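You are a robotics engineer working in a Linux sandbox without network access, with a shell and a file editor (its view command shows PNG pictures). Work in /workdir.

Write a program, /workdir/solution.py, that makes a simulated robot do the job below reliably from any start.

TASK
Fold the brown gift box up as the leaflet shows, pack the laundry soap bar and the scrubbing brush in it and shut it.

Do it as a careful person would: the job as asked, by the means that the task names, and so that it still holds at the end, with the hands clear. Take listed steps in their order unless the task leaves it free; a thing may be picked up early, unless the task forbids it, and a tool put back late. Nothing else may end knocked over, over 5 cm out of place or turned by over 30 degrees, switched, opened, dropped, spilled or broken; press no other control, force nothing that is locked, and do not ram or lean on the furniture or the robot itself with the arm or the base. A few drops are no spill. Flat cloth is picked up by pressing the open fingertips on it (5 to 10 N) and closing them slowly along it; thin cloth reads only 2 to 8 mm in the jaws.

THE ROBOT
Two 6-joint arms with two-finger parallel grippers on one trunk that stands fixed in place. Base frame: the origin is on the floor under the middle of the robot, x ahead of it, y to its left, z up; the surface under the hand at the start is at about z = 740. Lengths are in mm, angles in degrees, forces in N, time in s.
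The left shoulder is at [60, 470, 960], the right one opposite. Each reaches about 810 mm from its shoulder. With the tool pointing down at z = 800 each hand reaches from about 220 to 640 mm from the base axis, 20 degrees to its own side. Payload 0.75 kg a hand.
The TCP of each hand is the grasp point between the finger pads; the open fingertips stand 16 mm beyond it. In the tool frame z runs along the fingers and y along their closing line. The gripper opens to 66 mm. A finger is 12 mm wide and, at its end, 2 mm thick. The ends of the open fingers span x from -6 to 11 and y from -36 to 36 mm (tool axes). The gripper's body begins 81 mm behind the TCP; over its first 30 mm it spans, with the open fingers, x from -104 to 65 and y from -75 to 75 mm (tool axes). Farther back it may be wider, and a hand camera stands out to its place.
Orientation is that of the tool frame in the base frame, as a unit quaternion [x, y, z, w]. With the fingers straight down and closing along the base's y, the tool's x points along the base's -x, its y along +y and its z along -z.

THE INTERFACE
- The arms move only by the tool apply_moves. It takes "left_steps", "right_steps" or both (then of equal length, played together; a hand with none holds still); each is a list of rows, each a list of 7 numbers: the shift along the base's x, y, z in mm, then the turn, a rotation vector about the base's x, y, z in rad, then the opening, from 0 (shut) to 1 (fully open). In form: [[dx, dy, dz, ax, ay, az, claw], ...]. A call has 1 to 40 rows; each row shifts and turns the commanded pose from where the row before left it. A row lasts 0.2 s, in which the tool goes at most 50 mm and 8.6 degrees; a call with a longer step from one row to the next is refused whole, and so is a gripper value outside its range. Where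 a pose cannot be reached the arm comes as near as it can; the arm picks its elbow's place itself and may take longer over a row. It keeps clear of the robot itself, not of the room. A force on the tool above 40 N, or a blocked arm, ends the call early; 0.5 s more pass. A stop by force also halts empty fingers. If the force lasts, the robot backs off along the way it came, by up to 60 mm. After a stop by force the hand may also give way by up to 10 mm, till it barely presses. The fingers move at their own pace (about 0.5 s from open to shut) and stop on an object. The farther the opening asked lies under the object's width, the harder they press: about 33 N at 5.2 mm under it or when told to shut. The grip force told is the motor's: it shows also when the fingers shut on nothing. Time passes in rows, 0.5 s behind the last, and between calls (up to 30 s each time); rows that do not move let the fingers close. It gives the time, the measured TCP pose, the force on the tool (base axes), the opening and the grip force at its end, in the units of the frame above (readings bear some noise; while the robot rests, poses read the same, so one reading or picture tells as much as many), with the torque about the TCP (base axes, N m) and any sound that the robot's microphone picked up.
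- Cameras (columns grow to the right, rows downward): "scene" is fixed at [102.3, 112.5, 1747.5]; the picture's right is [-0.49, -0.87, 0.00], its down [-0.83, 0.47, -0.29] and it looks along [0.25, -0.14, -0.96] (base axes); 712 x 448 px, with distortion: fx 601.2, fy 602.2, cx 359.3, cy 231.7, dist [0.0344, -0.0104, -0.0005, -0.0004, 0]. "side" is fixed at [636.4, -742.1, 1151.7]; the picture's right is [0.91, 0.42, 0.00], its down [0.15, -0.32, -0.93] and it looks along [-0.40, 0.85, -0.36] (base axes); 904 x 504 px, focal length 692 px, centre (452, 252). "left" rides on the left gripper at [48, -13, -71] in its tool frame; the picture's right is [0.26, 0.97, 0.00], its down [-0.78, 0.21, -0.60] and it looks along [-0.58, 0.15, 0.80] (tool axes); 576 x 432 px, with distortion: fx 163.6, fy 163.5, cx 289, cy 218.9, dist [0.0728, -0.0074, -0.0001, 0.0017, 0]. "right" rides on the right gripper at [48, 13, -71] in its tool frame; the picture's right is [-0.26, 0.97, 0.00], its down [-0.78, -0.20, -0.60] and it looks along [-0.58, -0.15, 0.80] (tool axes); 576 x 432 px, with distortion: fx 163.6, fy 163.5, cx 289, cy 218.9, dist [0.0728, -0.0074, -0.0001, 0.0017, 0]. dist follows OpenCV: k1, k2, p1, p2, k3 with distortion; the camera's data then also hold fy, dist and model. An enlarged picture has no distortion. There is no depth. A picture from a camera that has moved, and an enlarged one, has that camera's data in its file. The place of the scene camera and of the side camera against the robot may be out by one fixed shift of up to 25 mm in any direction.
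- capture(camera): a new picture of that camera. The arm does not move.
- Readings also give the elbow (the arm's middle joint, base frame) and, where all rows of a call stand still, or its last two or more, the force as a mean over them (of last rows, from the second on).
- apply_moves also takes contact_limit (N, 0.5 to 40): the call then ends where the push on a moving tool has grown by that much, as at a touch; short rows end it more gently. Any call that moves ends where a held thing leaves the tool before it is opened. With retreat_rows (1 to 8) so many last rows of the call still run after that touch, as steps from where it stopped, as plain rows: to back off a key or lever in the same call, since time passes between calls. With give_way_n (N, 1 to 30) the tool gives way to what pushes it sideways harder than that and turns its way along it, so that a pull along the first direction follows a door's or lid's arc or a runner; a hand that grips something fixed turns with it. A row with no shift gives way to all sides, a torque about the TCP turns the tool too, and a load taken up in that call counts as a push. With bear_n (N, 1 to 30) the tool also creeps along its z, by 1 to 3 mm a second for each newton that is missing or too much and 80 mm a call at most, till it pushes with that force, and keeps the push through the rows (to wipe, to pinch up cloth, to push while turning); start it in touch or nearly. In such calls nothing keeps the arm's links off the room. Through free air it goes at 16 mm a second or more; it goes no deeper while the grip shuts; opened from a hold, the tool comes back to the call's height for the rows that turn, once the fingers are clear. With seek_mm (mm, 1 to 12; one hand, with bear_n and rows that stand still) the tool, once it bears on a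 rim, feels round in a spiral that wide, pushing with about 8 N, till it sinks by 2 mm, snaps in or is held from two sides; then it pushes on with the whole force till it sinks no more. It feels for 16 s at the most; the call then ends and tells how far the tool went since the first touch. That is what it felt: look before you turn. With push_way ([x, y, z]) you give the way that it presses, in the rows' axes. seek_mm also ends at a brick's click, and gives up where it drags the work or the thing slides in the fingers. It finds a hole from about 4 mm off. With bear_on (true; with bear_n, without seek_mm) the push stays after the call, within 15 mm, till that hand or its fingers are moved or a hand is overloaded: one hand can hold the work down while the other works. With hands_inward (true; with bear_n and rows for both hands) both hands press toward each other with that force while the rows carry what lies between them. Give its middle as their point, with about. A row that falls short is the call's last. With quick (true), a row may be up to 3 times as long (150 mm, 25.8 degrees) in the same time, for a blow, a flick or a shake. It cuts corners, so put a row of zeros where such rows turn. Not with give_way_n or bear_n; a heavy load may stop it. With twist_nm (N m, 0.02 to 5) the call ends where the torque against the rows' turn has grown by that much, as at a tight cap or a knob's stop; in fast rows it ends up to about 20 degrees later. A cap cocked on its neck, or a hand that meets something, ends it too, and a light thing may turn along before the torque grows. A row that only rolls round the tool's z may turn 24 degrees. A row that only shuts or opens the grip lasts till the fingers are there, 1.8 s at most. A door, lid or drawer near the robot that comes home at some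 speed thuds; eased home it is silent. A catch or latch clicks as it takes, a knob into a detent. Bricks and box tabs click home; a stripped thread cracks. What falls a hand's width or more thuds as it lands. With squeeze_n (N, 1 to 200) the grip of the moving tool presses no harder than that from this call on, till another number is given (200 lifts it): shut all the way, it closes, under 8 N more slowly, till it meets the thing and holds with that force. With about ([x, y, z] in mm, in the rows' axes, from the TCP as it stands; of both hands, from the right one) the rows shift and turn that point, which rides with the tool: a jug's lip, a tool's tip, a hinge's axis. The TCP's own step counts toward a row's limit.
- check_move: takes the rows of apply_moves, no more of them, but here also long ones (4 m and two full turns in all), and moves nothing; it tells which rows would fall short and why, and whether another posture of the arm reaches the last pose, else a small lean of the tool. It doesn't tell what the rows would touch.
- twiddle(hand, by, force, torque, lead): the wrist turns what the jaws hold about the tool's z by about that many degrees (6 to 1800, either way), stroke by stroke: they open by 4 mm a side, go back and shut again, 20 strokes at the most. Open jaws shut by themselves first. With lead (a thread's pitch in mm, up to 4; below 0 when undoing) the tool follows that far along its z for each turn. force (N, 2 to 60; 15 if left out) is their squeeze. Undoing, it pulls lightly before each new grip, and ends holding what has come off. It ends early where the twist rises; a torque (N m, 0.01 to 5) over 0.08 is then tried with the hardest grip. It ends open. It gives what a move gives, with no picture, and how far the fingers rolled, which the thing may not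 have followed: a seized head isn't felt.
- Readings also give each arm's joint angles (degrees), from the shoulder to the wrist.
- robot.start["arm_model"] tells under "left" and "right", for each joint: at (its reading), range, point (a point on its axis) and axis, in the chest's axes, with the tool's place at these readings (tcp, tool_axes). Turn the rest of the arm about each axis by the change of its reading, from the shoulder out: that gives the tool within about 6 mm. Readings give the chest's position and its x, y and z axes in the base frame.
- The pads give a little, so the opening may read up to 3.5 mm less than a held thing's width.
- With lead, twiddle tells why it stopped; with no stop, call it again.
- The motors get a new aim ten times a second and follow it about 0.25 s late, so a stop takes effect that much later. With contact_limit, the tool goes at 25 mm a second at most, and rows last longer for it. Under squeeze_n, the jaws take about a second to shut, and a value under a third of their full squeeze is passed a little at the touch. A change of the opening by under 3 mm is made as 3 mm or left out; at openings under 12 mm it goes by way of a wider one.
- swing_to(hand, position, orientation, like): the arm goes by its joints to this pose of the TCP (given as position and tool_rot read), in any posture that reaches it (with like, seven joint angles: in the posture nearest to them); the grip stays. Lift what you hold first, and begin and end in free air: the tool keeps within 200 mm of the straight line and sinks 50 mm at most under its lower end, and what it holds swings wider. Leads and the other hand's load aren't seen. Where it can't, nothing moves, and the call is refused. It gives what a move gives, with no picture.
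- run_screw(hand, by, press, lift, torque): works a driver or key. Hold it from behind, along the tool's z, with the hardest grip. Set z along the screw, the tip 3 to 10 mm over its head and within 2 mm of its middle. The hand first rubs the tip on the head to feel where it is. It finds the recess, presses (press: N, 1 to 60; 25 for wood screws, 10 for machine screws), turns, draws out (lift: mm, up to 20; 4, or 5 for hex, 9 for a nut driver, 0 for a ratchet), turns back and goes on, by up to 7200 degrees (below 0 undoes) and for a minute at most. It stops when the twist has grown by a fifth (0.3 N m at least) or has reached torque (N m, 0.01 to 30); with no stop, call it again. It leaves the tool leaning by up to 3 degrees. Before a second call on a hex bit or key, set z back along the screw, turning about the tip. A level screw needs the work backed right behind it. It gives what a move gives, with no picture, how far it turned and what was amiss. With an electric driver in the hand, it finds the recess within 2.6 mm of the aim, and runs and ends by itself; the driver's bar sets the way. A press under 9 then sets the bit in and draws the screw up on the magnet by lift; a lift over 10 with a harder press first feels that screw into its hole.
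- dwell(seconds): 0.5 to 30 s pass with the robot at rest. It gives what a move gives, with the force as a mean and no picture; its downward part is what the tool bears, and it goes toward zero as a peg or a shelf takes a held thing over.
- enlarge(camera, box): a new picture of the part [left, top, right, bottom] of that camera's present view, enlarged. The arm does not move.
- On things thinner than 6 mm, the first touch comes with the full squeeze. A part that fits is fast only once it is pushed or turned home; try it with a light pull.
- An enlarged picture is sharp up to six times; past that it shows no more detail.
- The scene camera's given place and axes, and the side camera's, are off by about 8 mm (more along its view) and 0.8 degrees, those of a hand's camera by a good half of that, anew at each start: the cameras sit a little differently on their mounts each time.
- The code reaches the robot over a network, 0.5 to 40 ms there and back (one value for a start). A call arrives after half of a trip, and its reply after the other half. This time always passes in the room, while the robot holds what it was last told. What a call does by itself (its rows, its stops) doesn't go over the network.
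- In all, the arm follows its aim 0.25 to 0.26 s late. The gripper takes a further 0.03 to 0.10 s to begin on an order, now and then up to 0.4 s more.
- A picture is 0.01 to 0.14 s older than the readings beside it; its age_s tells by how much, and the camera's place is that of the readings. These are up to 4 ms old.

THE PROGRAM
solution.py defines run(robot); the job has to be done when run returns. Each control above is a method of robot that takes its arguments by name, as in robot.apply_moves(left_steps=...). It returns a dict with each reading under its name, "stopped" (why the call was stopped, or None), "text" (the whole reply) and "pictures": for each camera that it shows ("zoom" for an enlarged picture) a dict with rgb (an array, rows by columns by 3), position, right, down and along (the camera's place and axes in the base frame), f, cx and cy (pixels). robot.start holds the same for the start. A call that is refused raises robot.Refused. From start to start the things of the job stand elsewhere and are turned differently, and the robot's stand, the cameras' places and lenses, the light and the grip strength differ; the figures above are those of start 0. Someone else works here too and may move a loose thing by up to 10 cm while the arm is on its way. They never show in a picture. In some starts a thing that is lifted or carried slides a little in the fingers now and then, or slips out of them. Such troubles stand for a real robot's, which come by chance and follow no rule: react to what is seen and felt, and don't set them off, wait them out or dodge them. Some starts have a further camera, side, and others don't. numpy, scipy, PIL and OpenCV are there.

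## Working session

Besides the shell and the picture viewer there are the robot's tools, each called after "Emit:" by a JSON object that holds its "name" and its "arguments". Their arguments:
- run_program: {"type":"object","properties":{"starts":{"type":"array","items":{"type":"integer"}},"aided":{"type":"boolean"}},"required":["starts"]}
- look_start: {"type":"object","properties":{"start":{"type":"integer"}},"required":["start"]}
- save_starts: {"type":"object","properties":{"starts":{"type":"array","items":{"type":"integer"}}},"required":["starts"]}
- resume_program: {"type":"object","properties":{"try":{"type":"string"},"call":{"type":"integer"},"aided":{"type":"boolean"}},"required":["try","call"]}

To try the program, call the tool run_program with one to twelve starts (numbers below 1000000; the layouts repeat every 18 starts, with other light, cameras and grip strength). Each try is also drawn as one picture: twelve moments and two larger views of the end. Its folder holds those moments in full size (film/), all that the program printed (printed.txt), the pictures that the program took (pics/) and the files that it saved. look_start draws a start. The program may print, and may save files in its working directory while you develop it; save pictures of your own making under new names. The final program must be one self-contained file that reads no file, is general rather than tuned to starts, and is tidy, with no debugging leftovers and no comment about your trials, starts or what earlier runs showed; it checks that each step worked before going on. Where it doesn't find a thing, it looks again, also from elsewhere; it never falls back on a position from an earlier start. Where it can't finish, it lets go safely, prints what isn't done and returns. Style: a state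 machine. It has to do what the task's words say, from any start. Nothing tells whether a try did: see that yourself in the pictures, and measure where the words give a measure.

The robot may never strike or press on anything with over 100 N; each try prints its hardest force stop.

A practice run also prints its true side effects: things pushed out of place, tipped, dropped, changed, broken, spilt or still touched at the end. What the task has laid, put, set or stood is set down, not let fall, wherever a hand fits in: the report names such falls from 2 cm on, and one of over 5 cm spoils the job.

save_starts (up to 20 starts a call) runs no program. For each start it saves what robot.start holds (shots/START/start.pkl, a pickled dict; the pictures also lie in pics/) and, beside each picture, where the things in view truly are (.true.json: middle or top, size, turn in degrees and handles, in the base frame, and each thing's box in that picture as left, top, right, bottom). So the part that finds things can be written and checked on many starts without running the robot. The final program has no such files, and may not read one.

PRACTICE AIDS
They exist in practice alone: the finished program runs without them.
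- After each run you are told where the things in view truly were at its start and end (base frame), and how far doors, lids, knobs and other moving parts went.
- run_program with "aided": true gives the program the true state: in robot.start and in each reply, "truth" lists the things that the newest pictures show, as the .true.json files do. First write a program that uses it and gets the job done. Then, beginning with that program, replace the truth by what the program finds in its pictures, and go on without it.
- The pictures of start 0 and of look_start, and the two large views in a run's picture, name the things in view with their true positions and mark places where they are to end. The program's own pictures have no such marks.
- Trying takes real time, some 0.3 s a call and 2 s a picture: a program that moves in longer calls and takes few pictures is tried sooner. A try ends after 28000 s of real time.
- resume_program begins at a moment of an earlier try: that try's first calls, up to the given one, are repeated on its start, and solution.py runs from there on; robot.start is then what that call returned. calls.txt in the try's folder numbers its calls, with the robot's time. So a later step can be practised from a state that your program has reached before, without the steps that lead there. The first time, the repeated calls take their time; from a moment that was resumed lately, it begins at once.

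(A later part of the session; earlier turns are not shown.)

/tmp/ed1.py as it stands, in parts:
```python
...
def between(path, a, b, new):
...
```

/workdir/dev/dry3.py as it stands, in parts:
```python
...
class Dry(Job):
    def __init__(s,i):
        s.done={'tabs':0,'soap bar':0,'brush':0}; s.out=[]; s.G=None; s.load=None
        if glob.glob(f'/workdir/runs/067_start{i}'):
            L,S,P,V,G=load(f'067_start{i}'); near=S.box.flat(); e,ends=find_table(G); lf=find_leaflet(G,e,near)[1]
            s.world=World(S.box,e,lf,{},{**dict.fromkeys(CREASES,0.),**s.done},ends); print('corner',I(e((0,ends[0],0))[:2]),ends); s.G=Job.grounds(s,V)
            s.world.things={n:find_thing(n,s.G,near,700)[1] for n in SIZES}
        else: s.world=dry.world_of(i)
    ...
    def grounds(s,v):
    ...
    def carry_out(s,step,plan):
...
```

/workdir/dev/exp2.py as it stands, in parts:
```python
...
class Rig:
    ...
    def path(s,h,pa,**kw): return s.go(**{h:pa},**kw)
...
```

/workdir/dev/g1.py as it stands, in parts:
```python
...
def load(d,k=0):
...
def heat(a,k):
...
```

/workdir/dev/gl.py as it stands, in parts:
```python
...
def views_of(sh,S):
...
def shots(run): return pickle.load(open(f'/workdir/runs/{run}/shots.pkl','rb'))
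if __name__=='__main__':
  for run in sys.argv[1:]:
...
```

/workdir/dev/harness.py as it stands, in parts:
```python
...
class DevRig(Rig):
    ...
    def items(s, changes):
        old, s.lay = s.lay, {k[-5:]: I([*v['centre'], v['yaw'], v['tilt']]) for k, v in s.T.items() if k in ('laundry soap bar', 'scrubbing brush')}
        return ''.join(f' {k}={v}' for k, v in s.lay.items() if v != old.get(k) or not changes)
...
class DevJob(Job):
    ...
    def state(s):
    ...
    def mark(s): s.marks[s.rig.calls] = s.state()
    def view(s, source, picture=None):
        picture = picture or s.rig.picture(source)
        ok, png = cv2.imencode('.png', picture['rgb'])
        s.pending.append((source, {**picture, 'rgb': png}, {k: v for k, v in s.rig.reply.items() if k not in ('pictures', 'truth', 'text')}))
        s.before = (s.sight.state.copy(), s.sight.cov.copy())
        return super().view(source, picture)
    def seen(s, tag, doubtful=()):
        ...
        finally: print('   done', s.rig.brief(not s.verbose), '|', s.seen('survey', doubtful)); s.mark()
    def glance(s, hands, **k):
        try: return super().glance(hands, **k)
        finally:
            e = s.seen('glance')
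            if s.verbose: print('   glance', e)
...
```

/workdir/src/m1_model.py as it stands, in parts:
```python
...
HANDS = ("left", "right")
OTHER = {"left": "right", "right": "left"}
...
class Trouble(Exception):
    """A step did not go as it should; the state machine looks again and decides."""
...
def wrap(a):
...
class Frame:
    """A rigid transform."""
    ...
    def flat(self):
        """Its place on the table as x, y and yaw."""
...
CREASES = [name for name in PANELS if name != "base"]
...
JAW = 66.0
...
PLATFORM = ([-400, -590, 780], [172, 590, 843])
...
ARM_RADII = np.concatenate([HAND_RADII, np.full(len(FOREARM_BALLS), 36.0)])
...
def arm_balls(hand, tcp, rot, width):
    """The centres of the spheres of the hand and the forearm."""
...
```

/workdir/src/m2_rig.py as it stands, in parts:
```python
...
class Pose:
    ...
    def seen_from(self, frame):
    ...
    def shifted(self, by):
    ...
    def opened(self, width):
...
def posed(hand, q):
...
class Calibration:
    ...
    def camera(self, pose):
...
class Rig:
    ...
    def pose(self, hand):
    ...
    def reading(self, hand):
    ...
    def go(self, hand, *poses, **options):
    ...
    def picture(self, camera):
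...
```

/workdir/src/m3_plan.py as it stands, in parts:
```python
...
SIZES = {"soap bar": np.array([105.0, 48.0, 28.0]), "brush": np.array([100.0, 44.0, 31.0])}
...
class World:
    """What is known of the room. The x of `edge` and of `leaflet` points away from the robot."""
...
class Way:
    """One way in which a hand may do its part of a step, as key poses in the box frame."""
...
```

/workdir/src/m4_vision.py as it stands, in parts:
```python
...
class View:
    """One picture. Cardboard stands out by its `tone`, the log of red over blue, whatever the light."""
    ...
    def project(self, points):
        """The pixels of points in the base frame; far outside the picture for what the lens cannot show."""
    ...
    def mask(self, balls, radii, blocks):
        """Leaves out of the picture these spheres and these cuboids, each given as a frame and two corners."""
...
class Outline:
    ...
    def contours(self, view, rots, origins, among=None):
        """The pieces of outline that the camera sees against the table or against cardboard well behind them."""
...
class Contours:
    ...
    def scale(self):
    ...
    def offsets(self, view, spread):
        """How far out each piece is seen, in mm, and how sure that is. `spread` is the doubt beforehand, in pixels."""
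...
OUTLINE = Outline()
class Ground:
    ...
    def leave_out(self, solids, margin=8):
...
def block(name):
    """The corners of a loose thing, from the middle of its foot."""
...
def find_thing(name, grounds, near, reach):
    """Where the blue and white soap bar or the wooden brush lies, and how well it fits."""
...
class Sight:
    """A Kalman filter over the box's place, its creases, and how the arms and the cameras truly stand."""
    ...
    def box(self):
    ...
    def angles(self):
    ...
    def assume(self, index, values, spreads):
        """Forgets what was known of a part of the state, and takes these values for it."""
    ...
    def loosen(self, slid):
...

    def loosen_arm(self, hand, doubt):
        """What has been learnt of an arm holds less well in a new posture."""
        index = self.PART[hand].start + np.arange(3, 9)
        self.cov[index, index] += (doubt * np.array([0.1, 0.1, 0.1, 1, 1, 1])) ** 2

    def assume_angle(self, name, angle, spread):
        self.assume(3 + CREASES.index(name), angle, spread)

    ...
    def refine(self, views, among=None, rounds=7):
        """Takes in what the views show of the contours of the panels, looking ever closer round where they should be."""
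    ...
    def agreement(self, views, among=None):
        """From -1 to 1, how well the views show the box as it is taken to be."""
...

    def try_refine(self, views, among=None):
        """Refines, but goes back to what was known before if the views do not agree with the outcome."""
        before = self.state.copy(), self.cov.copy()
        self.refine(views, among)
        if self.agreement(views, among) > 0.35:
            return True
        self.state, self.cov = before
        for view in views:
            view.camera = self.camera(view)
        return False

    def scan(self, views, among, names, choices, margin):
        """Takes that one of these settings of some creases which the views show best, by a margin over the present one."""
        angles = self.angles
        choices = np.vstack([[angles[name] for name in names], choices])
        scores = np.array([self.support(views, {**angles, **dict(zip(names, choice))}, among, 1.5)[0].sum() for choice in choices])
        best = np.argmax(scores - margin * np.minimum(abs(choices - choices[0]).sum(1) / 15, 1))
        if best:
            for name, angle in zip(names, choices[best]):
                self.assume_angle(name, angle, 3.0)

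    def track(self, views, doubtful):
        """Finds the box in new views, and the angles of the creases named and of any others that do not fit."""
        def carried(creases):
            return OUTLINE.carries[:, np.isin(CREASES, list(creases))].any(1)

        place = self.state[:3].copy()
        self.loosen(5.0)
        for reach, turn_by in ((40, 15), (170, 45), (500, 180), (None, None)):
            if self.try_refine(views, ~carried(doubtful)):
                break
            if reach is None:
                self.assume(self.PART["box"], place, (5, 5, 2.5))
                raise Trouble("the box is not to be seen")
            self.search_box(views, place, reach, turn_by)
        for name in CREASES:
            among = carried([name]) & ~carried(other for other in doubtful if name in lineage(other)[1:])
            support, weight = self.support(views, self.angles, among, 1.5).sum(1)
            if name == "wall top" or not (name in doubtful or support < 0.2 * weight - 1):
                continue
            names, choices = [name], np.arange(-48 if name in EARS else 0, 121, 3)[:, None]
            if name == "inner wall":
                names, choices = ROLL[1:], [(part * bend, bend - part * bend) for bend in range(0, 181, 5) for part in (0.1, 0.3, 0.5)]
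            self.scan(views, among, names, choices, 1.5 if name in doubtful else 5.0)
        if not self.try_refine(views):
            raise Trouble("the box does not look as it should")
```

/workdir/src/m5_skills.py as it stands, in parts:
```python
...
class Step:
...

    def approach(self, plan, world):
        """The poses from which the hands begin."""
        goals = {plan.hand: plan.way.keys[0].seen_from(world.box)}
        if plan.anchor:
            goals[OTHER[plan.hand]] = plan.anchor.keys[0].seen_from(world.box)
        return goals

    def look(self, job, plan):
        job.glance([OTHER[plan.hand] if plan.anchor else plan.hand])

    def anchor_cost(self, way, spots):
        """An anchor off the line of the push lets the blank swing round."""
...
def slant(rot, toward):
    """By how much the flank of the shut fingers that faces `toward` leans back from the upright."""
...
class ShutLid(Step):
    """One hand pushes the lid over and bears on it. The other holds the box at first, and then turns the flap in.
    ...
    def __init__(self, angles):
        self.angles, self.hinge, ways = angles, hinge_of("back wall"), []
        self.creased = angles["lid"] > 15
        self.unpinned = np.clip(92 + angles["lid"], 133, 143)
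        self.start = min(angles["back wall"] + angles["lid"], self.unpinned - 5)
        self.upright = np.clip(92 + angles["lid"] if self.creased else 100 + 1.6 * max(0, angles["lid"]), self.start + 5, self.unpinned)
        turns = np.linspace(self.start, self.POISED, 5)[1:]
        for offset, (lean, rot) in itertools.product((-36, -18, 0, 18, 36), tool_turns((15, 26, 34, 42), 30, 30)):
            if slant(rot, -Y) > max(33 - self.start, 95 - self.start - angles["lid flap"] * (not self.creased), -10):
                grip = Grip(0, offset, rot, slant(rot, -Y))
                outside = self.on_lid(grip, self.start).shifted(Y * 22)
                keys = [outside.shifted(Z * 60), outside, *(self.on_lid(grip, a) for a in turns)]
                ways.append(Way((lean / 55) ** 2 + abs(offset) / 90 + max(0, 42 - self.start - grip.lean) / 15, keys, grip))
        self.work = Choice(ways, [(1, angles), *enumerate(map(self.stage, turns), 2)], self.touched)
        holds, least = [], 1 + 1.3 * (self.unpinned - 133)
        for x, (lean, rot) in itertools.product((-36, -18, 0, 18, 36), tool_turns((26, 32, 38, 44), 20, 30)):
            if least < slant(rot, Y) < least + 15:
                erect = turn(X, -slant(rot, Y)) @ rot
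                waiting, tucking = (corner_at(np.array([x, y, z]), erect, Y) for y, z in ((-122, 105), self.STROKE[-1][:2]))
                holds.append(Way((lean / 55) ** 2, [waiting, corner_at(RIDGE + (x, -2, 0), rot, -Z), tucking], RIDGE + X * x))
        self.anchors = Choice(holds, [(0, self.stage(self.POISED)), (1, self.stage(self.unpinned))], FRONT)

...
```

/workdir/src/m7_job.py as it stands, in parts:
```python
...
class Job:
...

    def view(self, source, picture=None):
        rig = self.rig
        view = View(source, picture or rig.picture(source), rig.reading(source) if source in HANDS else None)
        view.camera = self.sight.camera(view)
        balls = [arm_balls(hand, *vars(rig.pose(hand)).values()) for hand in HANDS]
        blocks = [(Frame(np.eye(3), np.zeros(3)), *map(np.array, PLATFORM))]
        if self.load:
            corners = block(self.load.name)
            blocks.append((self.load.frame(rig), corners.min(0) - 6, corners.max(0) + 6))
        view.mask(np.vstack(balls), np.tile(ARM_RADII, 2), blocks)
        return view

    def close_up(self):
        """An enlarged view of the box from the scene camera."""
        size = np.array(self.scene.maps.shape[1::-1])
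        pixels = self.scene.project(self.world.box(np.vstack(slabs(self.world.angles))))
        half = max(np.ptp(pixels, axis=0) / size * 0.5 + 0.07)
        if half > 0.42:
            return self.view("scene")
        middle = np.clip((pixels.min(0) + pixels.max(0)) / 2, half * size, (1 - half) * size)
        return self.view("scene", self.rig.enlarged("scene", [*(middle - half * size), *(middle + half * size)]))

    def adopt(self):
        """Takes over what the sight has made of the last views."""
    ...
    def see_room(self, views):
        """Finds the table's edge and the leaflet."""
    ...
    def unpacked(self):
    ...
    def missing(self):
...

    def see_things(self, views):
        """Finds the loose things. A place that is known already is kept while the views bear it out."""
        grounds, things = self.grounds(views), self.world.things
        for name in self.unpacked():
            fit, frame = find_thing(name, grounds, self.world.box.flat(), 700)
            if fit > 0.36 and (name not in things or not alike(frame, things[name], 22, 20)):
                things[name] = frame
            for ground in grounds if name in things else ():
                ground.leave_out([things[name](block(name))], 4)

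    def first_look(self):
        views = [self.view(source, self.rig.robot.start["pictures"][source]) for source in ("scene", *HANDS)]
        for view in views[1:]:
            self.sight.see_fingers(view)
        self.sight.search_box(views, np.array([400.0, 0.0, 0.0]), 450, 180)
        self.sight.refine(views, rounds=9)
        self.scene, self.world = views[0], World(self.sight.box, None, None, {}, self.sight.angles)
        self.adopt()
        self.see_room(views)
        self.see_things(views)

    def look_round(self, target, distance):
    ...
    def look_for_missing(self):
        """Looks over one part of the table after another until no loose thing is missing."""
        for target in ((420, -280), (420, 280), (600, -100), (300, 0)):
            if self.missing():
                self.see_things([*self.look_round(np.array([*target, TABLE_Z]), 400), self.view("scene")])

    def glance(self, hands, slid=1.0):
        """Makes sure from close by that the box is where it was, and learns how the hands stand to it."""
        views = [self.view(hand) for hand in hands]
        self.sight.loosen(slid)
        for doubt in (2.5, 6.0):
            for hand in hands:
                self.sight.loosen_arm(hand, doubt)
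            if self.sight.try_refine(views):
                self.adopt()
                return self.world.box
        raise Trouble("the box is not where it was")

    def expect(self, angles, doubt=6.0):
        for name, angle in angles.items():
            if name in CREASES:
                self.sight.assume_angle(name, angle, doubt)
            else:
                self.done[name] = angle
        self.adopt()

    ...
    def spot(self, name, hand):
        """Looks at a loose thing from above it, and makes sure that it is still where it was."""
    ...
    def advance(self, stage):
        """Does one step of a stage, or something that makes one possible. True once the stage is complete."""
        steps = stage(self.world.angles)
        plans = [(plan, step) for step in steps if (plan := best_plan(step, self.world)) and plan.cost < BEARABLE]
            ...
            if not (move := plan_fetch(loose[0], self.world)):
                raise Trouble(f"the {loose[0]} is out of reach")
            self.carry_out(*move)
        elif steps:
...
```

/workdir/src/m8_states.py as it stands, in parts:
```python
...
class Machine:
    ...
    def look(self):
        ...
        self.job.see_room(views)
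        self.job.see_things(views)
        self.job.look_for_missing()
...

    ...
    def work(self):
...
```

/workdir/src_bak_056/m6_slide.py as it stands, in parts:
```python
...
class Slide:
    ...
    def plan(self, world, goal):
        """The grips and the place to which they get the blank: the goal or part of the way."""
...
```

```bash
cd /workdir/dev; cat > g9.py <<'EOF'
# replays the search for loose things in surveys: fit and error
from gl import *
NAMES={'soap bar':'laundry soap bar','brush':'scrubbing brush'}
def replay(run,every=1,find=None):
    marks=pickle.load(open(f'/workdir/runs/{run}/marks.pkl','rb'))
    for k,sh in enumerate(shots(run)):
        if sh['tag']!='survey' or sh['calls'] not in marks or k%every: continue
        m=marks[sh['calls']]; S=Sight(); S.state,S.cov=[a.copy() for a in m['sight']]
        V=views_of({**sh,'views':sh['views'][-3:]},S); J=Job.__new__(Job)
        J.world=World(S.box,Frame(*m['edge']),Frame(*m['leaflet']),{},S.angles,m['ends'])
        yield k,sh,m,J,V
if __name__=='__main__':
  for run in sys.argv[2:]:
    out=[]
    for k,sh,m,J,V in replay(run,int(sys.argv[1])):
        G=J.grounds(V)
        for n in SIZES:
            if m['more']['done'][n]: continue
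            fit,f=find_thing(n,G,J.world.box.flat(),700); t=sh['truth'].get(NAMES[n]); e=np.linalg.norm(f.origin[:2]-t['centre'][:2]); a=abs(wrap(2*(f.flat()[2]-t['yaw'])))/2
            out.append((n,k,fit,e,a,f.origin[:2]))
            if fit>0.36:
                for g in G: g.leave_out([f(block(n))],4)
    for n in SIZES:
        good=[o[2] for o in out if o[0]==n and o[3]<25 and o[4]<20]
        print(run,n,'good',len(good),np.percentile(good,(0,20,50,100)).round(2).tolist() if good else '','bad',' '.join(f'k{o[1]}:{o[2]:.2f}@{o[5][0]:.0f},{o[5][1]:.0f}(e{o[3]:.0f},a{o[4]:.0f})' for o in out if o[0]==n and not (o[3]<25 and o[4]<20) and o[2]>0.3)[:600],flush=True)
EOF
(timeout 560 python3 g9.py 2 069_start1 069_start0 > /tmp/a1.txt &  timeout 560 python3 g9.py 2 069_start17 069_start4 > /tmp/a2.txt; wait); cat /tmp/a1.txt /tmp/a2.txt
```

```text
069_start1 soap bar good 10 [0.39, 0.44, 0.52, 1.56] bad k8:0.32@664,-340(e60,a7) k72:0.52@656,-308(e29,a26)
069_start1 brush good 18 [0.29, 0.66, 0.99, 1.25] bad k80:0.57@164,228(e619,a63) k82:0.58@164,228(e619,a63)
069_start0 soap bar good 13 [0.33, 0.34, 0.54, 0.73] bad k66:0.42@304,-304(e33,a2)
069_start0 brush good 13 [0.3, 0.58, 0.97, 1.18] bad 
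069_start17 soap bar good 17 [0.39, 0.45, 0.61, 1.12] bad k64:0.49@628,-280(e11,a21) k84:0.35@636,-308(e18,a48)
069_start17 brush good 22 [0.42, 0.44, 0.75, 1.12] bad k84:0.50@644,-164(e43,a84) k86:0.70@644,-168(e40,a84) k88:0.69@648,-168(e38,a90)
069_start4 soap bar good 17 [0.7, 0.72, 0.8, 0.94] bad 
069_start4 brush good 17 [0.68, 0.83, 1.15, 1.38] bad 
```

```bash
cd /workdir; cat > /tmp/e1.py <<'EOF'
import sys; sys.path.insert(0,'/workdir/dev'); from ed import *
# glance
between(V,'    def try_refine(self','    def scan(self','''    def try_refine(self, views, among=None, doubt=0.0, least=0.35):
        """Refines, but goes back to what was known before if the views do not agree with the outcome.

        What has been learnt of an arm holds less well in a new posture; `doubt` says by how many mm.
        """
        before = self.state.copy(), self.cov.copy()
        for hand in {view.source for view in views} & set(HANDS):
            index = self.PART[hand].start + np.arange(3, 9)
            self.cov[index, index] += (doubt * np.array([0.13, 0.13, 0.13, 1, 1, 1])) ** 2
        self.refine(views, among)
        if self.agreement(views, among) > least:
            return True
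        self.state, self.cov = before
        for view in views:
            view.camera = self.camera(view)
        return False

''')
between(V,'    def loosen_arm(self','    def assume_angle(self','')
sub(V,'''            if self.try_refine(views, ~carried(doubtful)):''','''            if self.try_refine(views, ~carried(doubtful), doubt=1.5):''')
between(J,'    def glance(self','    def expect(self','''    def glance(self, hand, slid=1.0):
        """Makes sure from close by that the box is where it was, and learns how the hand stands to it."""
        sight, views = self.sight, [self.view(hand, hidden=self.world.things)]
        sight.loosen(slid)
        if not any(sight.try_refine(views, doubt=doubt) for doubt in (2.5, 6.5)):
            if not sight.try_refine([self.close_up(), self.view(OTHER[hand])], least=0.5):
                raise Trouble("the box is not where it was")
            any(sight.try_refine(views, doubt=doubt, least=least) for doubt, least in ((14, 0.5), (2.5, 0.2)))
        self.adopt()
        return self.world.box

''')
between(J,'    def view(self','    def close_up(self','''    def view(self, source, picture=None, hidden=()):
        """A picture with the robot left out of it, and so are what it carries and the loose things named."""
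        rig = self.rig
        view = View(source, picture or rig.picture(source), rig.reading(source) if source in HANDS else None)
        view.camera = self.sight.camera(view)
        balls = [arm_balls(hand, *vars(rig.pose(hand)).values()) for hand in HANDS]
        things = {name: self.world.things[name] for name in hidden}
        if self.load:
            things[self.load.name] = self.load.frame(rig)
        blocks = [(frame, block(name).min(0) - 6, block(name).max(0) + 6) for name, frame in things.items()]
        view.mask(np.vstack(balls), np.tile(ARM_RADII, 2), [(Frame(np.eye(3), np.zeros(3)), *map(np.array, PLATFORM)), *blocks])
        return view

''')
for p in (K,S):
    t=open(p).read()
    import re
    t=re.sub(r'job\.glance\(\[(.*?)\]([,)])',r'job.glance(\1\2',t)
    t=t.replace('job.glance(OTHER[plan.hand if plan.anchor else plan.hand])','XX')
    open(p,'w').write(t)
# things
between(J,'    def see_things(self','    def first_look(self','''    def see_things(self, views, names):
        """Looks for these loose things."""
        grounds, things = self.grounds(views) if names else [], self.world.things
        for ground in grounds:
            ground.known &= ground.cells[..., 0] > PLATFORM[1][0] + 15
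        for name in sorted(self.unpacked(), key=lambda name: name in names):
            fit, frame = find_thing(name, grounds, self.world.box.flat(), 700) if name in names else (0, None)
            if fit > 0.36:
                things[name] = frame
            for ground in grounds if name in things else ():
                ground.leave_out([things[name](block(name))], 4)

''')
sub(J,'''        self.see_room(views)
        self.see_things(views)
''','''        self.see_room(views)
        self.see_things(views, SIZES)
''')
sub(J,'''        self.adopt()
        self.see_things(views)
        return views''','''        self.adopt()
        self.see_things(views, self.missing())
        return views''')
sub(J,'''400), self.view("scene")])''','''400), self.view("scene")], self.missing())''')
sub(M,'self.job.see_things(views)','self.job.see_things(views, SIZES)')
sub(J,'''                raise Trouble(f"the {loose[0]} is out of reach")
            self.carry_out(*move)''','''                del self.world.things[loose[0]]
                raise Trouble(f"the {loose[0]} is out of reach")
            self.carry_out(*move)''')
sub(S,'''    def look(self, job, plan):
        job.spot(self.name, plan.hand)

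    def take_hold''','''    def approach(self, plan, world):
        """Shut fingers would hide the thing from the camera."""
        return {plan.hand: plan.way.keys[0].seen_from(world.box).shifted(Z * 12).opened(JAW)}

    def look(self, job, plan):
        job.spot(self.name, plan.hand)
        job.rig.go(plan.hand, job.rig.aim[plan.hand].opened(0))

    def take_hold''')
# lid
sub(K,'''            if slant(rot, -Y) > max(33 - self.start, 95 - self.start - angles["lid flap"] * (not self.creased), -10):
''','''            on_flap = max(0, 95 - self.start - angles["lid flap"] - slant(rot, -Y)) * (not self.creased)
            if slant(rot, -Y) > max(33 - self.start, -10) and on_flap < 20:
''')
sub(K,'''                ways.append(Way((lean / 55) ** 2 + abs(offset) / 90 + max(0, 42 - self.start - grip.lean) / 15, keys, grip))
''','''                cost = (lean / 55) ** 2 + abs(offset) / 90 + max(0, 42 - self.start - grip.lean) / 15 + on_flap / 12
                ways.append(Way(cost, keys, grip))
''')
EOF
python3 /tmp/e1.py; grep -n "glance" src/*.py; sed -n 140,232p src/m3_plan.py
```

```text
src/m5_skills.py:71:        job.glance(OTHER[plan.hand] if plan.anchor else plan.hand)
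src/m5_skills.py:82:        return job.glance(plan.hand, slid=3.0)
src/m5_skills.py:468:                return rig.press_on(other, press.keys[1].seen_from(job.glance(other, slid=3.0)), -self.tabs.PRESS * Z)
src/m5_skills.py:652:        box = job.glance(hand, slid=3.0)
src/m5_skills.py:668:        box = job.glance(other, slid=6.0)
src/m6_slide.py:327:        job.load.set_down(job, plan.way.keys[1].seen_from(job.glance(plan.hand)))
src/m7_job.py:213:    def glance(self, hand, slid=1.0):
                hovering, *pressing = hold_balls[some].swapaxes(0, 1)
                gaps = [arm_gap(balls[i, [0, -1]], hovering), *(arm_gap(balls[i], key) for key in pressing)]
                paid = totals[some] + crowding(np.min(gaps, axis=0))
                if paid.min() < bound:
                    bound = paid.min()
                    best = Plan(bound, hand, way, step.anchors.ways[holds[some[paid.argmin()]]])
            if best and best.cost <= enough:
                return best
    return best


def plan_cost(step, world):
    plan = best_plan(step, world, enough=TRIFLING)
    return max(TRIFLING, plan.cost) if plan and plan.cost < BEARABLE else 2 * BEARABLE


def joint_line(hand, start, end, count):
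    """Poses along a straight line between two sets of joint angles and openings."""
    return [posed(hand, q) for q in np.linspace(start, end, count)]


def find_route(rig, world, goals, busy=None, laden=None):
    """Postures through which the arms get to their goals without touching anything, or None.

    A hand without a goal comes back if it makes way; a busy one stays.
    """
    starts = {hand: rig.pose(hand) if hand == busy else rig.aim[hand] for hand in HANDS}
    goals, stops = {**starts, **goals}, {}
    for hand in HANDS:
        raised = [pose.shifted(Z * 110) for pose in (starts[hand], goals[hand])]
        stops[hand] = [posture(hand, starts[hand]), posture(hand, goals[hand]), np.append(PARKED[hand], goals[hand].width)]
        stops[hand] += [posture(hand, pose) for pose in raised if arm_inverse(hand, pose.tcp, pose.rot)[1] < 600]
        if hand == busy:
            del stops[hand][2:]

    @functools.cache
    def sweep(hand, a, b):
        poses = joint_line(hand, stops[hand][a], stops[hand][b], 16)
        balls = np.array([arm_balls(hand, pose.tcp, pose.rot, pose.width) for pose in poses])
        room = (world.room(balls) - ARM_RADII).min(1)
        if hand == laden:
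            load = np.array([pose.tip() + np.outer((-32, 0, 32), pose.rot[:, 0]) for pose in poses])
            room = np.minimum(room, world.room(load).min(1) - 28)
        return balls, room

    def is_free(here, there):
        (left, left_room), (right, right_room) = (sweep(hand, a, b) for hand, a, b in zip(HANDS, here, there))
        between = np.array([arm_gap(one, other[None])[0] for one, other in zip(left, right)])
        return all(room.min() > min(30, *room[[0, -1]] - 4, *room[[0, -1]] * 0.6) and room[1:-1].min() > min(8, room[0] - 4)
                   for room in (left_room, right_room, between))

    def duration(here, there):
        return 15 + max(abs(stops[hand][a] - stops[hand][b])[:6].max() for hand, a, b in zip(HANDS, here, there))

    pairs = list(itertools.product(*(range(len(stops[hand])) for hand in HANDS)))
    queue, reached = [(0.0, [(0, 0)])], set()
    while queue:
        time, route = heapq.heappop(queue)
        if route[-1] in reached or (len(route) > 1 and not is_free(*route[-2:])):
            continue
        if route[-1] == (1, 1):
            return [{hand: stops[hand][i] for hand, i in zip(HANDS, pair) if hand != busy} for pair in route]
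        reached.add(route[-1])
        for pair in pairs:
            heapq.heappush(queue, (time + duration(route[-1], pair), route + [pair]))
    return None


def go_along(rig, route, step=49.0):
    paths = {hand: [] for hand in route[0]}
    for here, there in zip(route, route[1:]):
        count = 1
        for hand in paths:
            poses = joint_line(hand, here[hand], there[hand], 9)
            for a, b in zip(poses, poses[1:]):
                spin = np.degrees(np.linalg.norm(to_rotvec(b.rot @ a.rot.T)))
                count = max(count, 8 * np.linalg.norm(b.tcp - a.tcp) / 42, 8 * spin / 7.8)
        for hand in paths:
            paths[hand] += joint_line(hand, here[hand], there[hand], int(count) + 2)[1:]
    rig.move(paths, step=step, angle=8.5)


def travel(rig, world, goals, laden=None):
    """Takes the hands through free air to their goals."""
    if not (route := find_route(rig, world, goals, laden=laden)):
        raise Trouble("no free way for the arms")
    go_along(rig, route, 25.0 if laden else 49.0)
```

```bash
cd /workdir; sed -n 318,456p src/m5_skills.py
```

```text
    def on_arc(self, grip, angle):
        """The pose in which the finger just touches the ear at this angle."""
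        frame, tool, height = self.frame(grip, angle), self.tool_at(grip, angle), self.HEIGHT
        rot = (frame.rot.T @ tool) * (1, grip.finger, 1)
        tips, edges = FINGER_CORNERS @ rot.T, FINGER_EDGES @ rot.T
        tops = tips + edges * ((self.TOP - height - tips @ self.up) / (edges @ self.up))[:, None]
        tip = self.up * (91.5 + height) + self.away * (73.2 + self.RADIUS) - Z * max(tips[:, 2].max(), tops[:, 2].max())
        return tip_at(frame(tip), tool, np.interp(angle, (0, 60, 115, 150), (JAW, 40, 36, 14)), grip.finger)

    def anchor_cost(self, way, spots):
        return (np.linalg.norm(spots - self.up * 91.5 - self.away * 73.2, axis=1) / 220) ** 2 + (abs(spots[:, 1]) > 76)

    def sweep(self, job, plan):
        """The stops of the finger. They end early where the ear goes no further."""
        box, grip = job.world.box, plan.way.style
        for self.reached in (*np.linspace(self.start, 142, int((142 - self.start) / 28) + 2)[1:], 158, self.LAST):
            pose = self.on_arc(grip, self.reached).seen_from(box)
            yield {plan.hand: (pose, box.rot @ self.frame(grip, self.reached).rot[:, 2] * 3)}
            if job.rig.lag(plan.hand, pose) > 17:
                return

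    def perform(self, job, plan):
        rig, hand, grip = job.rig, plan.hand, plan.way.style
        box = self.pin(job, plan, np.zeros(3))
        rig.go(hand, plan.way.keys[1].seen_from(box), step=25)
        rig.settle(hand, within=3, tries=1)
        rig.follow(self.sweep(job, plan), most=4, note=job.note)
        back = [self.on_arc(grip, a).seen_from(box) for a in np.minimum((140, 115, 95), self.reached - np.array([25, 40, 55]))]
        rig.go(hand, *back, back[-1].shifted(Z * 65), step=20)
        self.unpin(job, plan)


RIDGE = np.array([0.0, -71.0, 61.0])
FRONT = [*ROLL, *EARS[:2]]


def ridge_ways():
    """Shut fingers that press on the top of the front wall, with their breadth across it and best on its inner edge."""
    ways = []
    for way in anchor_ways([RIDGE + X * x for x in (-72, -50, -25, 0, 25, 50, 72)], (0, 14, 27, 38), 30, 30):
        _, across, rise = way.keys[1].rot[:, 0]
        if abs(across) > 0.55 and abs(way.keys[1].rot[1, 2]) < sind(24):
            ways.append(replace(way, cost=way.cost + 4 * max(0, rise / across)))
    return ways


class PressTabs(Step):
    """Presses the rolled wall down and rocks it a little, so that its tabs click into their slots."""
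    name = "tabs"
    touched = FRONT
    result = {"front wall": 90.0, "wall top": 90.0, "inner wall": 90.0, "tabs": 1}
    PRESS = 24.0

    def __init__(self, angles):
        self.work = Choice(ridge_ways(), [(1, angles)], self.touched)

    def rock(self, job, hand):
        for push in (-5, 10, -10, 10, -5):
            job.rig.push(hand, job.world.box.rot @ Y * push)
        job.note("rocked")

    def check(self, job):
        if "click" not in job.rig.heard:
            raise Trouble("the tabs did not click")

    def perform(self, job, plan):
        job.rig.press_on(plan.hand, plan.way.keys[1].seen_from(job.world.box), -self.PRESS * Z)
        self.rock(job, plan.hand)
        job.rig.lift_off(plan.hand, HOVER - 20)
        self.check(job)


class RollOver(Step):
    """Rolls the inner wall over the front ears and pinches it to the front wall, while the other hand presses it home."""
    # The leading fingertip's y and z, the tool's lean and opening, and the push along y and z.
    OVER = [(-135, 80, 25, 30, 1, 0), (-110, 95, 25, 30, 3, 0), (-80, 100, 25, 30, 4, 0), (-62, 98, 22, 34, 4, -1),
            (-45, 89, 15, 42, 2, -3), (-33, 76, 8, 52, 0, -4), (-27, 60, 3, 60, 0, -6)]
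    AGAIN = [(-76, 72, 32, 66, 0, 0), (-52, 79, 32, 66, 3, 0), (-34, 81, 30, 66, 4, 0), (-20, 77, 24, 66, 4, 0),
             (-17, 63, 12, 64, 3, -3)]
    DOWN = [(-27, 47, 0, 60, -1, -6), (-30, 35, 0, 58, -3, -5), (-37, 25, 0, 50, -4, -4), (-46, 17, 0, 42, -5, -2),
            (-54, 14, 0, 34, -6, 0)]
    name = "inner wall"
    touched = FRONT
    push = 8.0
    pinched = {"front wall": 90.0, "wall top": 70.0, "inner wall": 110.0}
    result = PressTabs.result

    def __init__(self, angles):
        self.hinge, rolled = hinge_of("front wall"), {**angles, **self.pinched}
        if angles["wall top"] + angles["inner wall"] > 70:
            self.path = np.array(self.AGAIN + self.DOWN, float)
        else:
            self.path = np.array(self.OVER + self.DOWN, float)
            leaning = self.hinge.length * (self.hinge.radial(min(angles["front wall"], 90)) - Z)
            self.path[:2, :2] += np.outer((1, 0.67), leaning[1:])
        ways = []
        for offset, finger, sideways in itertools.product((-52, -30, 30, 52), (1, -1), SIDEWAYS[1:-1]):
            grip = Grip(finger, offset, None, sideways)
            keys = [self.at(grip, *self.path[row, :4]) for row in (0, 2, -6, -3, -1)]
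            ways.append(Way((sideways / 26) ** 2, [keys[0].shifted(Z * 65), *keys], grip))
        self.work = Choice(ways, [(1, angles), (4, rolled), (5, rolled)], self.touched)
        spots = lying(grid((-55, -25, 0, 25, 55), (20, 45, 100, 120)), angles)
        self.anchors = Choice(anchor_ways(spots), [(1, {**angles, "front wall": 90.0}), (1, rolled)])
        self.tabs = PressTabs(rolled)

    def at(self, grip, y, z, lean, width):
        return tip_at(np.array([grip.offset, y, z]), self.hinge.facing(grip.finger, lean, grip.lean), width, -grip.finger)

    def anchor_cost(self, way, spots):
        return super().anchor_cost(way, spots) + 0.5 * (spots[:, 1] > 76)

    def pressers(self, hand, pinch, world):
        """The ways in which the other hand can press on the ridge beside the pinch, with their costs, cheapest first."""
        mine = arm_balls(hand, pinch.tcp + np.outer((0, 70), Z), np.array([pinch.rot] * 2), np.array([20, 60]))
        numbers, costs, balls = self.tabs.work.within_reach(OTHER[hand], world)
        costs = costs + crowding(arm_gap(mine, balls).min(1))
        return [(costs[i], self.tabs.work.ways[numbers[i]]) for i in np.argsort(costs) if costs[i] < np.inf]

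    def surcharge(self, hand, way, world):
        pressers = self.pressers(hand, self.at(way.style, -68, 12, 0, 20).seen_from(world.box), world)
        return pressers[0][0] / 2 if pressers else np.inf

    def roll(self, job, plan):
        rig, hand, grip, box = job.rig, plan.hand, plan.way.style, job.world.box
        rig.go(hand, plan.way.keys[1].seen_from(box), step=25)
        rig.settle(hand, within=3, tries=1)
        stops = ({hand: (self.at(grip, *row[:4]).seen_from(box), box.rot @ (0, *row[4:]))} for row in self.path[1:])
        rig.follow(stops, most=6, note=job.note)

    def pinch(self, job, plan):
        """Draws the inner wall in until it is upright, with the tabs over their slots."""
        rig, hand, box = job.rig, plan.hand, job.world.box
        rig.go(hand, rig.sprung(hand, self.at(plan.way.style, -69, 14, 0, 0).seen_from(box), box.rot @ (0, -4, 2)), step=12)
        for force in ((-7, 5), (-3, 2), (-11, 6), (-4, 2), (-13, 7)):
            rig.hold_force(hand, box.rot @ (0, *force), tries=1, within=0)
            job.note(f"pinch {rig.pose(hand).width:.1f}")
            if rig.pose(hand).width < 10:
                break
        if rig.pose(hand).width > 14:
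```

```bash
cd /workdir/dev; sed -i 's/def glance(s, hands, \*\*k):/def glance(s, hand, **k):/; s/return super().glance(hands, \*\*k)/return super().glance(hand, **k)/; s/def view(s, source, picture=None):/def view(s, source, picture=None, **k):/; s/return super().view(source, picture)/return super().view(source, picture, **k)/' harness.py
cat > g10.py <<'EOF'
from gl import *
NAMES={'soap bar':'laundry soap bar','brush':'scrubbing brush'}
for run,ks in (('069_start2',(21,23,25,27,29)),('069_start5',(41,43))):
  marks=pickle.load(open(f'/workdir/runs/{run}/marks.pkl','rb'))
  for k in ks:
    sh=shots(run)[k]; S=Sight(); S.state,S.cov=[a.copy() for a in sh['before']]; V=views_of(sh,S)
    m=marks[max(c for c in marks if c<sh['calls'])]
    V[0].mask(np.zeros((1,3)),np.ones(1),[(Frame(*f),block(n).min(0)-6,block(n).max(0)+6) for n,f in m['things'].items()])
    S.loosen(1.0); out=[]
    for d in (2.5,6.5,14):
        b=S.state.copy(),S.cov.copy(); c0=S.camera(V[0]); S.try_refine(V,doubt=d,least=-9); out.append('%.2f'%S.agreement(V)+str(S.camera(V[0]).origin-c0.origin)); S.state,S.cov=b
    print(run,k,*out)
base={**dict.fromkeys(CREASES,90.0),'tabs':1,'lid':2.0}
for bw in (12,20,26,32,40):
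    for fl in (40,45,52):
        try: s=ShutLid({**base,'back wall':bw,'lid flap':fl}); print(bw,fl,len(s.work.ways),'%.2f'%s.work.cost.min(),end=' | ')
        except Exception as e: print(bw,fl,'none',end=' | ')
    print()
EOF
timeout 300 python3 g10.py; grep -n "glance\|view" dry3.py | head
```

```text
069_start2 21 0.16[ 0.8  1.6 -0.4] 0.06[-2.5  5.1 -0.3] -0.11[-4.4  6.7  2. ]
069_start2 23 0.18[ 2.2 -0.2 -4.7] 0.12[ 0.1  2.7 -7. ] 0.12[-1.6  3.1 -7.2]
069_start2 25 0.17[ 2.6 -0.8 -4.1] 0.09[ 0.8  2.  -6.8] 0.13[-0.9  2.3 -6.9]
069_start2 27 0.06[1.9 2.7 0. ] 0.07[1.9 4.  2.2] 0.07[1.  4.2 2.1]
069_start2 29 0.03[1.  3.5 1.3] 0.02[0.9 4.1 0.7] 0.03[-0.5  5.1  2.5]
069_start5 41 0.31[ 0.9 -1.1  1. ] 0.31[-0.1 -1.5  2.7] 0.31[-0.1 -1.3  2.8]
069_start5 43 0.23[ 1.  -1.7  3. ] 0.31[-0.1 -1.9  4.7] 0.30[ 0.1 -2.   4.7]
12 40 10 2.38 | 12 45 10 1.97 | 12 52 10 1.38 | 
20 40 70 1.40 | 20 45 90 0.98 | 20 52 90 0.58 | 
26 40 190 0.90 | 26 45 250 0.58 | 26 52 250 0.38 | 
32 40 360 0.58 | 32 45 410 0.45 | 32 52 412 0.38 | 
40 40 552 0.38 | 40 45 626 0.29 | 40 52 642 0.22 | 
```

```bash
cd /workdir; for s in 0 1 3 4 5 12 17; do echo "-- $s"; python3 dev/sec.py 069_start$s 'RollOver|PressTabs' | grep -E "pinch|pressed|eased|rocked|click|done|TROUBLE" | sed -E 's/tip [^ ]+ F [^ ]+ A [^ ]+ //; s/t=[0-9]+ //; s/\([^)]*\)//' | cut -c1-90 | tr '\n' ';' | sed 's/  */ /g' | cut -c1-1000; echo; done
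```

```text
-- 0
 pinch 21.3 F -2,-0,-19 #416 wt=89 iw=75; pinch 14.0 F -2,-1,-19 #417 fw=90 wt=70 iw=102; pinch 8.3 F -1,-1,-20 #418 wt=70 iw=110; pressed F 1,-1,-21 #426 wt=70 iw=110; NOTE heard: click, click; eased 8.8 9.2 F -1,-1,-20 #427 wt=81 iw=100; rocked F 1,-1,-19 #434 wt=94 iw=85 lfe=90 rfe=90; done #441 fw=90 wt=94 iw=86 ls=91 lfe=90 lbe=91 rs=91 rfe=90 rbe=96 rlw=1.2? | err 3,-3,;

-- 1
 pinch 13.0 F 2,-2,-19 #474 wt=70 iw=104; pinch 8.3 F 1,-2,-20 #475 iw=110; pressed F 1,-2,-24 #487 wt=73 iw=107; NOTE heard: click, click; eased 9.0 9.7 F 2,-1,-24 #488 wt=84 iw=96; rocked F 2,-1,-25 #495 wt=94 iw=86; done #502 fw=90 wt=94 iw=85 ls=90 lfe=90 lbe=91 rs=91 rfe=90? rbe=91 | err 6,-2,0 wt-4 i;

-- 3
 pinch 8.1 F 3,-3,-24 #494 fw=90 wt=70 iw=110; pressed F -1,0,-24 #501 wt=70 iw=110; NOTE heard: click, click; eased 8.7 9.7 F -2,0,-20 #502 wt=81 iw=100; rocked F 1,-2,-20 #509 wt=93 iw=87 lfe=91; done #516 fw=90 wt=93 iw=86 ls=91 lfe=90 lbe=92 rs=90 rfe=90 rbe=92 rlw=1.3? | err -7,4,;

-- 4
 pinch 22.2 F -2,-3,-20 #466 wt=89 iw=75; pinch 19.2 F -1,-3,-20 #467 wt=81 iw=86; pinch 8.7 F 0,-2,-19 #468 fw=90 wt=70 iw=110; pressed F -2,2,-22 #476 ; eased 9.0 10.2 F -3,3,-19 #477 wt=75 iw=105; NOTE heard: click, click; rocked F 5,-2,-22 #482 wt=80 iw=100; rocked F -0,1,-26 #489 fw=90 wt=90 iw=89 bw=-1.3; done #496 fw=90 wt=90 iw=89 ls=91 lfe=90 lbe=88 rs=91 rfe=90 rbe=92 | err 5,-0,0 lfe-4;

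-- 5
 pinch 19.1 F 1,-2,-16 #421 fw=89 wt=82 iw=85 lfe=90 rfe=90; pinch 8.5 F 1,-0,-18 #422 fw=90 wt=70 iw=110 rs=88; pressed F 0,-1,-23 #431 wt=72 iw=108; NOTE heard: click, click; eased 8.8 9.6 F 1,1,-22 #432 wt=82 iw=98; rocked F -5,2,-24 #439 wt=94 iw=85 lfe=91 rs=90 rfe=91; done #446 fw=90 wt=94 iw=85 ls=90 lfe=90 lbe=95 llw=1.3 rs=90 rfe=90 rbe=92 | err 14,5,0;

-- 12
 pinch 19.0 F -2,-3,-22 #418 wt=84 iw=81; pinch 8.4 F -1,-2,-21 #419 fw=90 wt=69 iw=111; pressed F -1,-1,-22 #425 iw=110; NOTE heard: click, click; eased 9.0 9.3 F -2,-1,-18 #426 wt=80 iw=100; rocked F -0,-1,-10 #433 wt=93 iw=87; done #440 fw=90 wt=93 iw=87 ls=91 lfe=90 lbe=92 rs=90 rfe=90 rbe=95 rlw=1.4? | err 8,-3,;

-- 17
 pinch 8.4 F 1,-3,-19 #521 wt=70 iw=110 lfe=90; pressed F 1,-1,-25 #533 wt=71 iw=109; eased 8.8 9.1 F 2,-2,-25 #534 ; rocked F 0,1,-25 #539 wt=73 iw=107; eased 9.0 5.5 F 1,-0,-25 #540 iw=107; rocked F -1,6,-21 #545 wt=77 iw=104; eased 9.0 5.3 F -2,5,-20 #546 ; rocked F -4,11,-22 #551 wt=78 iw=103; rocked F -2,8,-20 #558 iw=101 lfe=91 rfe=91; TROUBLE the tabs did not click #561 fw=90 lfe=90 rfe=90; done #569 fw=90 wt=78 iw=101 ls=90 lfe=90 lbe=93 rs=90 rfe=90 rbe=95 | err -4,4,-0 wt-57; NOTE heard: click, click; rocked F -0,0,3 #584 fw=90 wt=92 iw=87 lfe=91 rfe=91; done #589 fw=90 wt=92 iw=87 ls=90 lfe=90 lbe=93 rs=90? rfe=90 rbe=95 | err -5,6,-0;
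```

```bash
cd /workdir/dev; cat > g11.py <<'EOF'
from gl import *
run,k='069_start2',21
marks=pickle.load(open(f'/workdir/runs/{run}/marks.pkl','rb'))
sh=shots(run)[k]; S=Sight(); S.state,S.cov=[a.copy() for a in sh['before']]; V=views_of(sh,S); v=V[0]
m=marks[max(c for c in marks if c<sh['calls'])]
v.mask(np.zeros((1,3)),np.ones(1),[(Frame(*f),block(n).min(0)-6,block(n).max(0)+6) for n,f in m['things'].items()])
c=OUTLINE.contours(v,*OUTLINE.posed(S.box,S.angles)); off,sure=c.offsets(v,9*c.scale+1.2)
for i in np.flatnonzero(sure>0.1): print(OUTLINE.names[c.panel[i]][:14].ljust(14),v.project(c.middle[i]).round(),'scale %.2f off %.1f sure %.2f'%(c.scale[i],off[i],sure[i]))
EOF
timeout 300 python3 g11.py
```

```text
wall top       [483.  21.] scale 2.89 off -1.4 sure 0.92
inner wall     [513.  87.] scale 1.67 off -13.3 sure 0.79
inner wall     [496. 109.] scale 1.56 off -13.2 sure 0.80
inner wall     [480. 128.] scale 1.46 off 0.3 sure 0.59
inner wall     [463. 144.] scale 1.37 off 3.7 sure 0.73
inner wall     [449. 160.] scale 1.29 off 8.0 sure 0.68
inner wall     [436. 175.] scale 1.22 off 11.6 sure 0.56
inner wall     [490.  33.] scale 2.81 off -1.2 sure 0.92
inner wall     [499.  46.] scale 2.72 off -1.5 sure 0.92
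inner wall     [509.  59.] scale 2.65 off -1.7 sure 0.89
inner wall     [518.  71.] scale 2.58 off -14.8 sure 0.24
back wall      [ 92. 103.] scale 1.45 off 2.4 sure 0.82
back wall      [65. 89.] scale 1.52 off 2.8 sure 0.91
back wall      [35. 73.] scale 1.59 off 3.6 sure 0.91
left back ear  [100. 111.] scale 1.39 off -2.3 sure 0.44
left back ear  [71. 97.] scale 1.47 off -2.4 sure 0.91
left back ear  [40. 82.] scale 1.55 off -2.9 sure 0.91
left back ear  [  6. 146.] scale 2.34 off -0.9 sure 0.87
```

```bash
cd /workdir/dev; cat > g12.py <<'EOF'
# replays all looks of a run, carrying the calibration along; FLAT=1 resets creases that are flat
from gl import *
import os
def flatten(S):
    for n,a in S.angles.items():
        if abs(a)<2.5: S.assume_angle(n,0.0,0.3)
for run in sys.argv[2:]:
  for FLAT in (0,1):
    S=None; ag=[]
    for k,sh in enumerate(shots(run)[:int(sys.argv[1])]):
        if sh['tag']=='spot': continue
        b,c=[a.copy() for a in sh['before']]
        if S is None: S=Sight(); S.state,S.cov=b,c
        else:
            for i in range(17):
                if abs(b[i]-last[i])>1e-6: S.assume(i,b[i],np.sqrt(c[i,i]))
        if FLAT: flatten(S)
        V=views_of({**sh,'views':sh['views'][-3:]},S)
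        if sh['tag']=='survey':
            try: S.track(V,sh['doubtful'])
            except Trouble as e: print(k,e)
        else:
            S.loosen(2.0); c0=S.camera(V[0]); ok=any(S.try_refine(V,doubt=d) for d in (2.5,6.5)); ag.append((k,S.agreement(V),np.linalg.norm(S.camera(V[0]).origin-c0.origin)))
        last=sh['after']
    A=np.array(ag); print(run,'FLAT',FLAT,'mean %.2f shift %.1f'%(A[:,1].mean(),A[:,2].mean()),' '.join(f'k{k:.0f}:{a:.2f}' for k,a,d in A[np.argsort(A[:,1])[:6]]),S.state[S.PART['right']][6:],flush=True)
EOF
(timeout 570 python3 g12.py 30 069_start2 069_start0 > /tmp/a1.txt &  timeout 570 python3 g12.py 44 069_start5 069_start1 > /tmp/a2.txt; wait); cat /tmp/a1.txt /tmp/a2.txt
```

```text
069_start2 FLAT 0 mean 0.69 shift 2.2 k21:-0.42 k17:0.59 k29:0.79 k27:0.79 k25:0.80 k23:0.81 [ 5.   4.4 -2.5  0.   0.3 -0.  -8.9  0.   2.3 -0.2  0.5  0.2]
069_start2 FLAT 1 mean 0.68 shift 2.3 k21:-0.52 k17:0.59 k27:0.79 k29:0.79 k25:0.80 k23:0.81 [ 5.   2.9 -1.1  0.   0.3 -0.  -8.9 -0.   2.3 -0.2  0.6  0.2]
069_start0 FLAT 0 mean 0.86 shift 1.7 k1:0.73 k7:0.80 k28:0.80 k29:0.80 k4:0.81 k19:0.85 [ 1.9 -0.3 -0.3 -0.1 -0.2  0.  -3.5 -0.4 11.   0.3 -0.5  0.3]
069_start0 FLAT 1 mean 0.85 shift 1.9 k1:0.72 k29:0.79 k7:0.80 k28:0.80 k4:0.81 k19:0.82 [ 3.3 -0.5  0.8 -0.1 -0.1  0.  -3.5 -0.4 11.   0.4 -0.5  0.3]
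069_start5 FLAT 0 mean 0.83 shift 1.4 k43:0.67 k41:0.69 k28:0.72 k36:0.75 k25:0.75 k29:0.77 [17.4 -1.8  5.4 -0.  -0.3 -0.   3.6  3.8 -2.6 -0.2 -0.3  0. ]
069_start5 FLAT 1 mean 0.82 shift 1.4 k43:0.54 k41:0.67 k28:0.72 k36:0.75 k26:0.77 k25:0.77 [17.1 -1.3  4.5  0.  -0.2 -0.   3.4  3.8 -2.6 -0.2 -0.2  0. ]
069_start1 FLAT 0 mean 0.82 shift 1.3 k43:0.71 k25:0.74 k7:0.77 k15:0.77 k12:0.77 k40:0.77 [-4.4 -1.2 -0.2  0.1 -0.  -0.  -3.9  2.   1.1  0.2 -0.2  0.2]
069_start1 FLAT 1 mean 0.81 shift 1.2 k43:0.70 k25:0.73 k34:0.73 k15:0.76 k7:0.76 k40:0.77 [-4.8 -1.4 -0.3  0.1  0.  -0.  -4.   2.   1.1  0.2 -0.2  0.2]
```

```bash
cd /workdir; cat dev/build.sh; cat dev/dry3.py | head -50; dev/build.sh dev/harness.py; python3 -c "import solution"
```

```text
#!/bin/bash
# dev/build.sh [dev files...]  -> solution.py
cd /workdir
cat src/m*.py "$@" > solution.py
python3 -c "import ast;ast.parse(open('solution.py').read())"
# usage: dry3.py starts.. : the state machine's plans, offline, on the rooms of run 067 (else rooms.pkl)
from g1 import *
import dry
I=dry.I
class Dry(Job):
    def __init__(s,i):
        s.done={'tabs':0,'soap bar':0,'brush':0}; s.out=[]; s.G=None; s.load=None
        if glob.glob(f'/workdir/runs/067_start{i}'):
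            L,S,P,V,G=load(f'067_start{i}'); near=S.box.flat(); e,ends=find_table(G); lf=find_leaflet(G,e,near)[1]
            s.world=World(S.box,e,lf,{},{**dict.fromkeys(CREASES,0.),**s.done},ends); print('corner',I(e((0,ends[0],0))[:2]),ends); s.G=Job.grounds(s,V)
            s.world.things={n:find_thing(n,s.G,near,700)[1] for n in SIZES}
        else: s.world=dry.world_of(i)
    def survey(s,wide=False): return None
    def grounds(s,v):
        for g in s.G: g.leave_out([f(block(n)) for n,f in s.world.things.items()])
        return s.G
    def carry_out(s,step,plan):
        w=s.world; tag=f"{type(step).__name__[0]}{''.join(x[0] for x in step.name.split())}{plan.cost:.0f}"
        w.angles={**w.angles,**step.result}
        if isinstance(step,Pack): del w.things[step.name]; s.done[step.name]=1
        elif isinstance(step,Transfer): w.things[step.name]=w.box@step.place; tag=f"Park-{step.name[:2]}({I(w.things[step.name].flat())}){plan.cost:.0f}"
        elif isinstance(step,Carry): w.box=on_table(step.places[-1]); tag=f'[C {I(w.box.flat())} {plan.cost:.0f}]'
        elif isinstance(step,Drag) and step.name=='box': w.box=on_table(w.box.flat()+step.shift); tag=f'[D {I(w.box.flat())} {plan.cost:.0f}]'
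        elif isinstance(step,Drag): w.things[step.name]=Frame(np.eye(3),step.shift)@w.things[step.name]; tag=f'Fetch-{step.name[:2]}({I(w.things[step.name].flat())}){plan.cost:.0f}'
        s.out.append(tag)
    def withdraw(s): pass
class M(Machine):
    MOST_TROUBLES=0
    def check(s): return s.onward()
    def note_trouble(s,e):
        super().note_trouble(e)
        if not isinstance(e,Trouble): raise e
if __name__=='__main__':
    for i in map(int,sys.argv[1:]):
        t=time.time(); j=Dry(i); m=M(j); m.state=m.task=State.CLEAR; m.run(); print(i,f'{time.time()-t:.0f}s',' '.join(j.out),flush=True)
```

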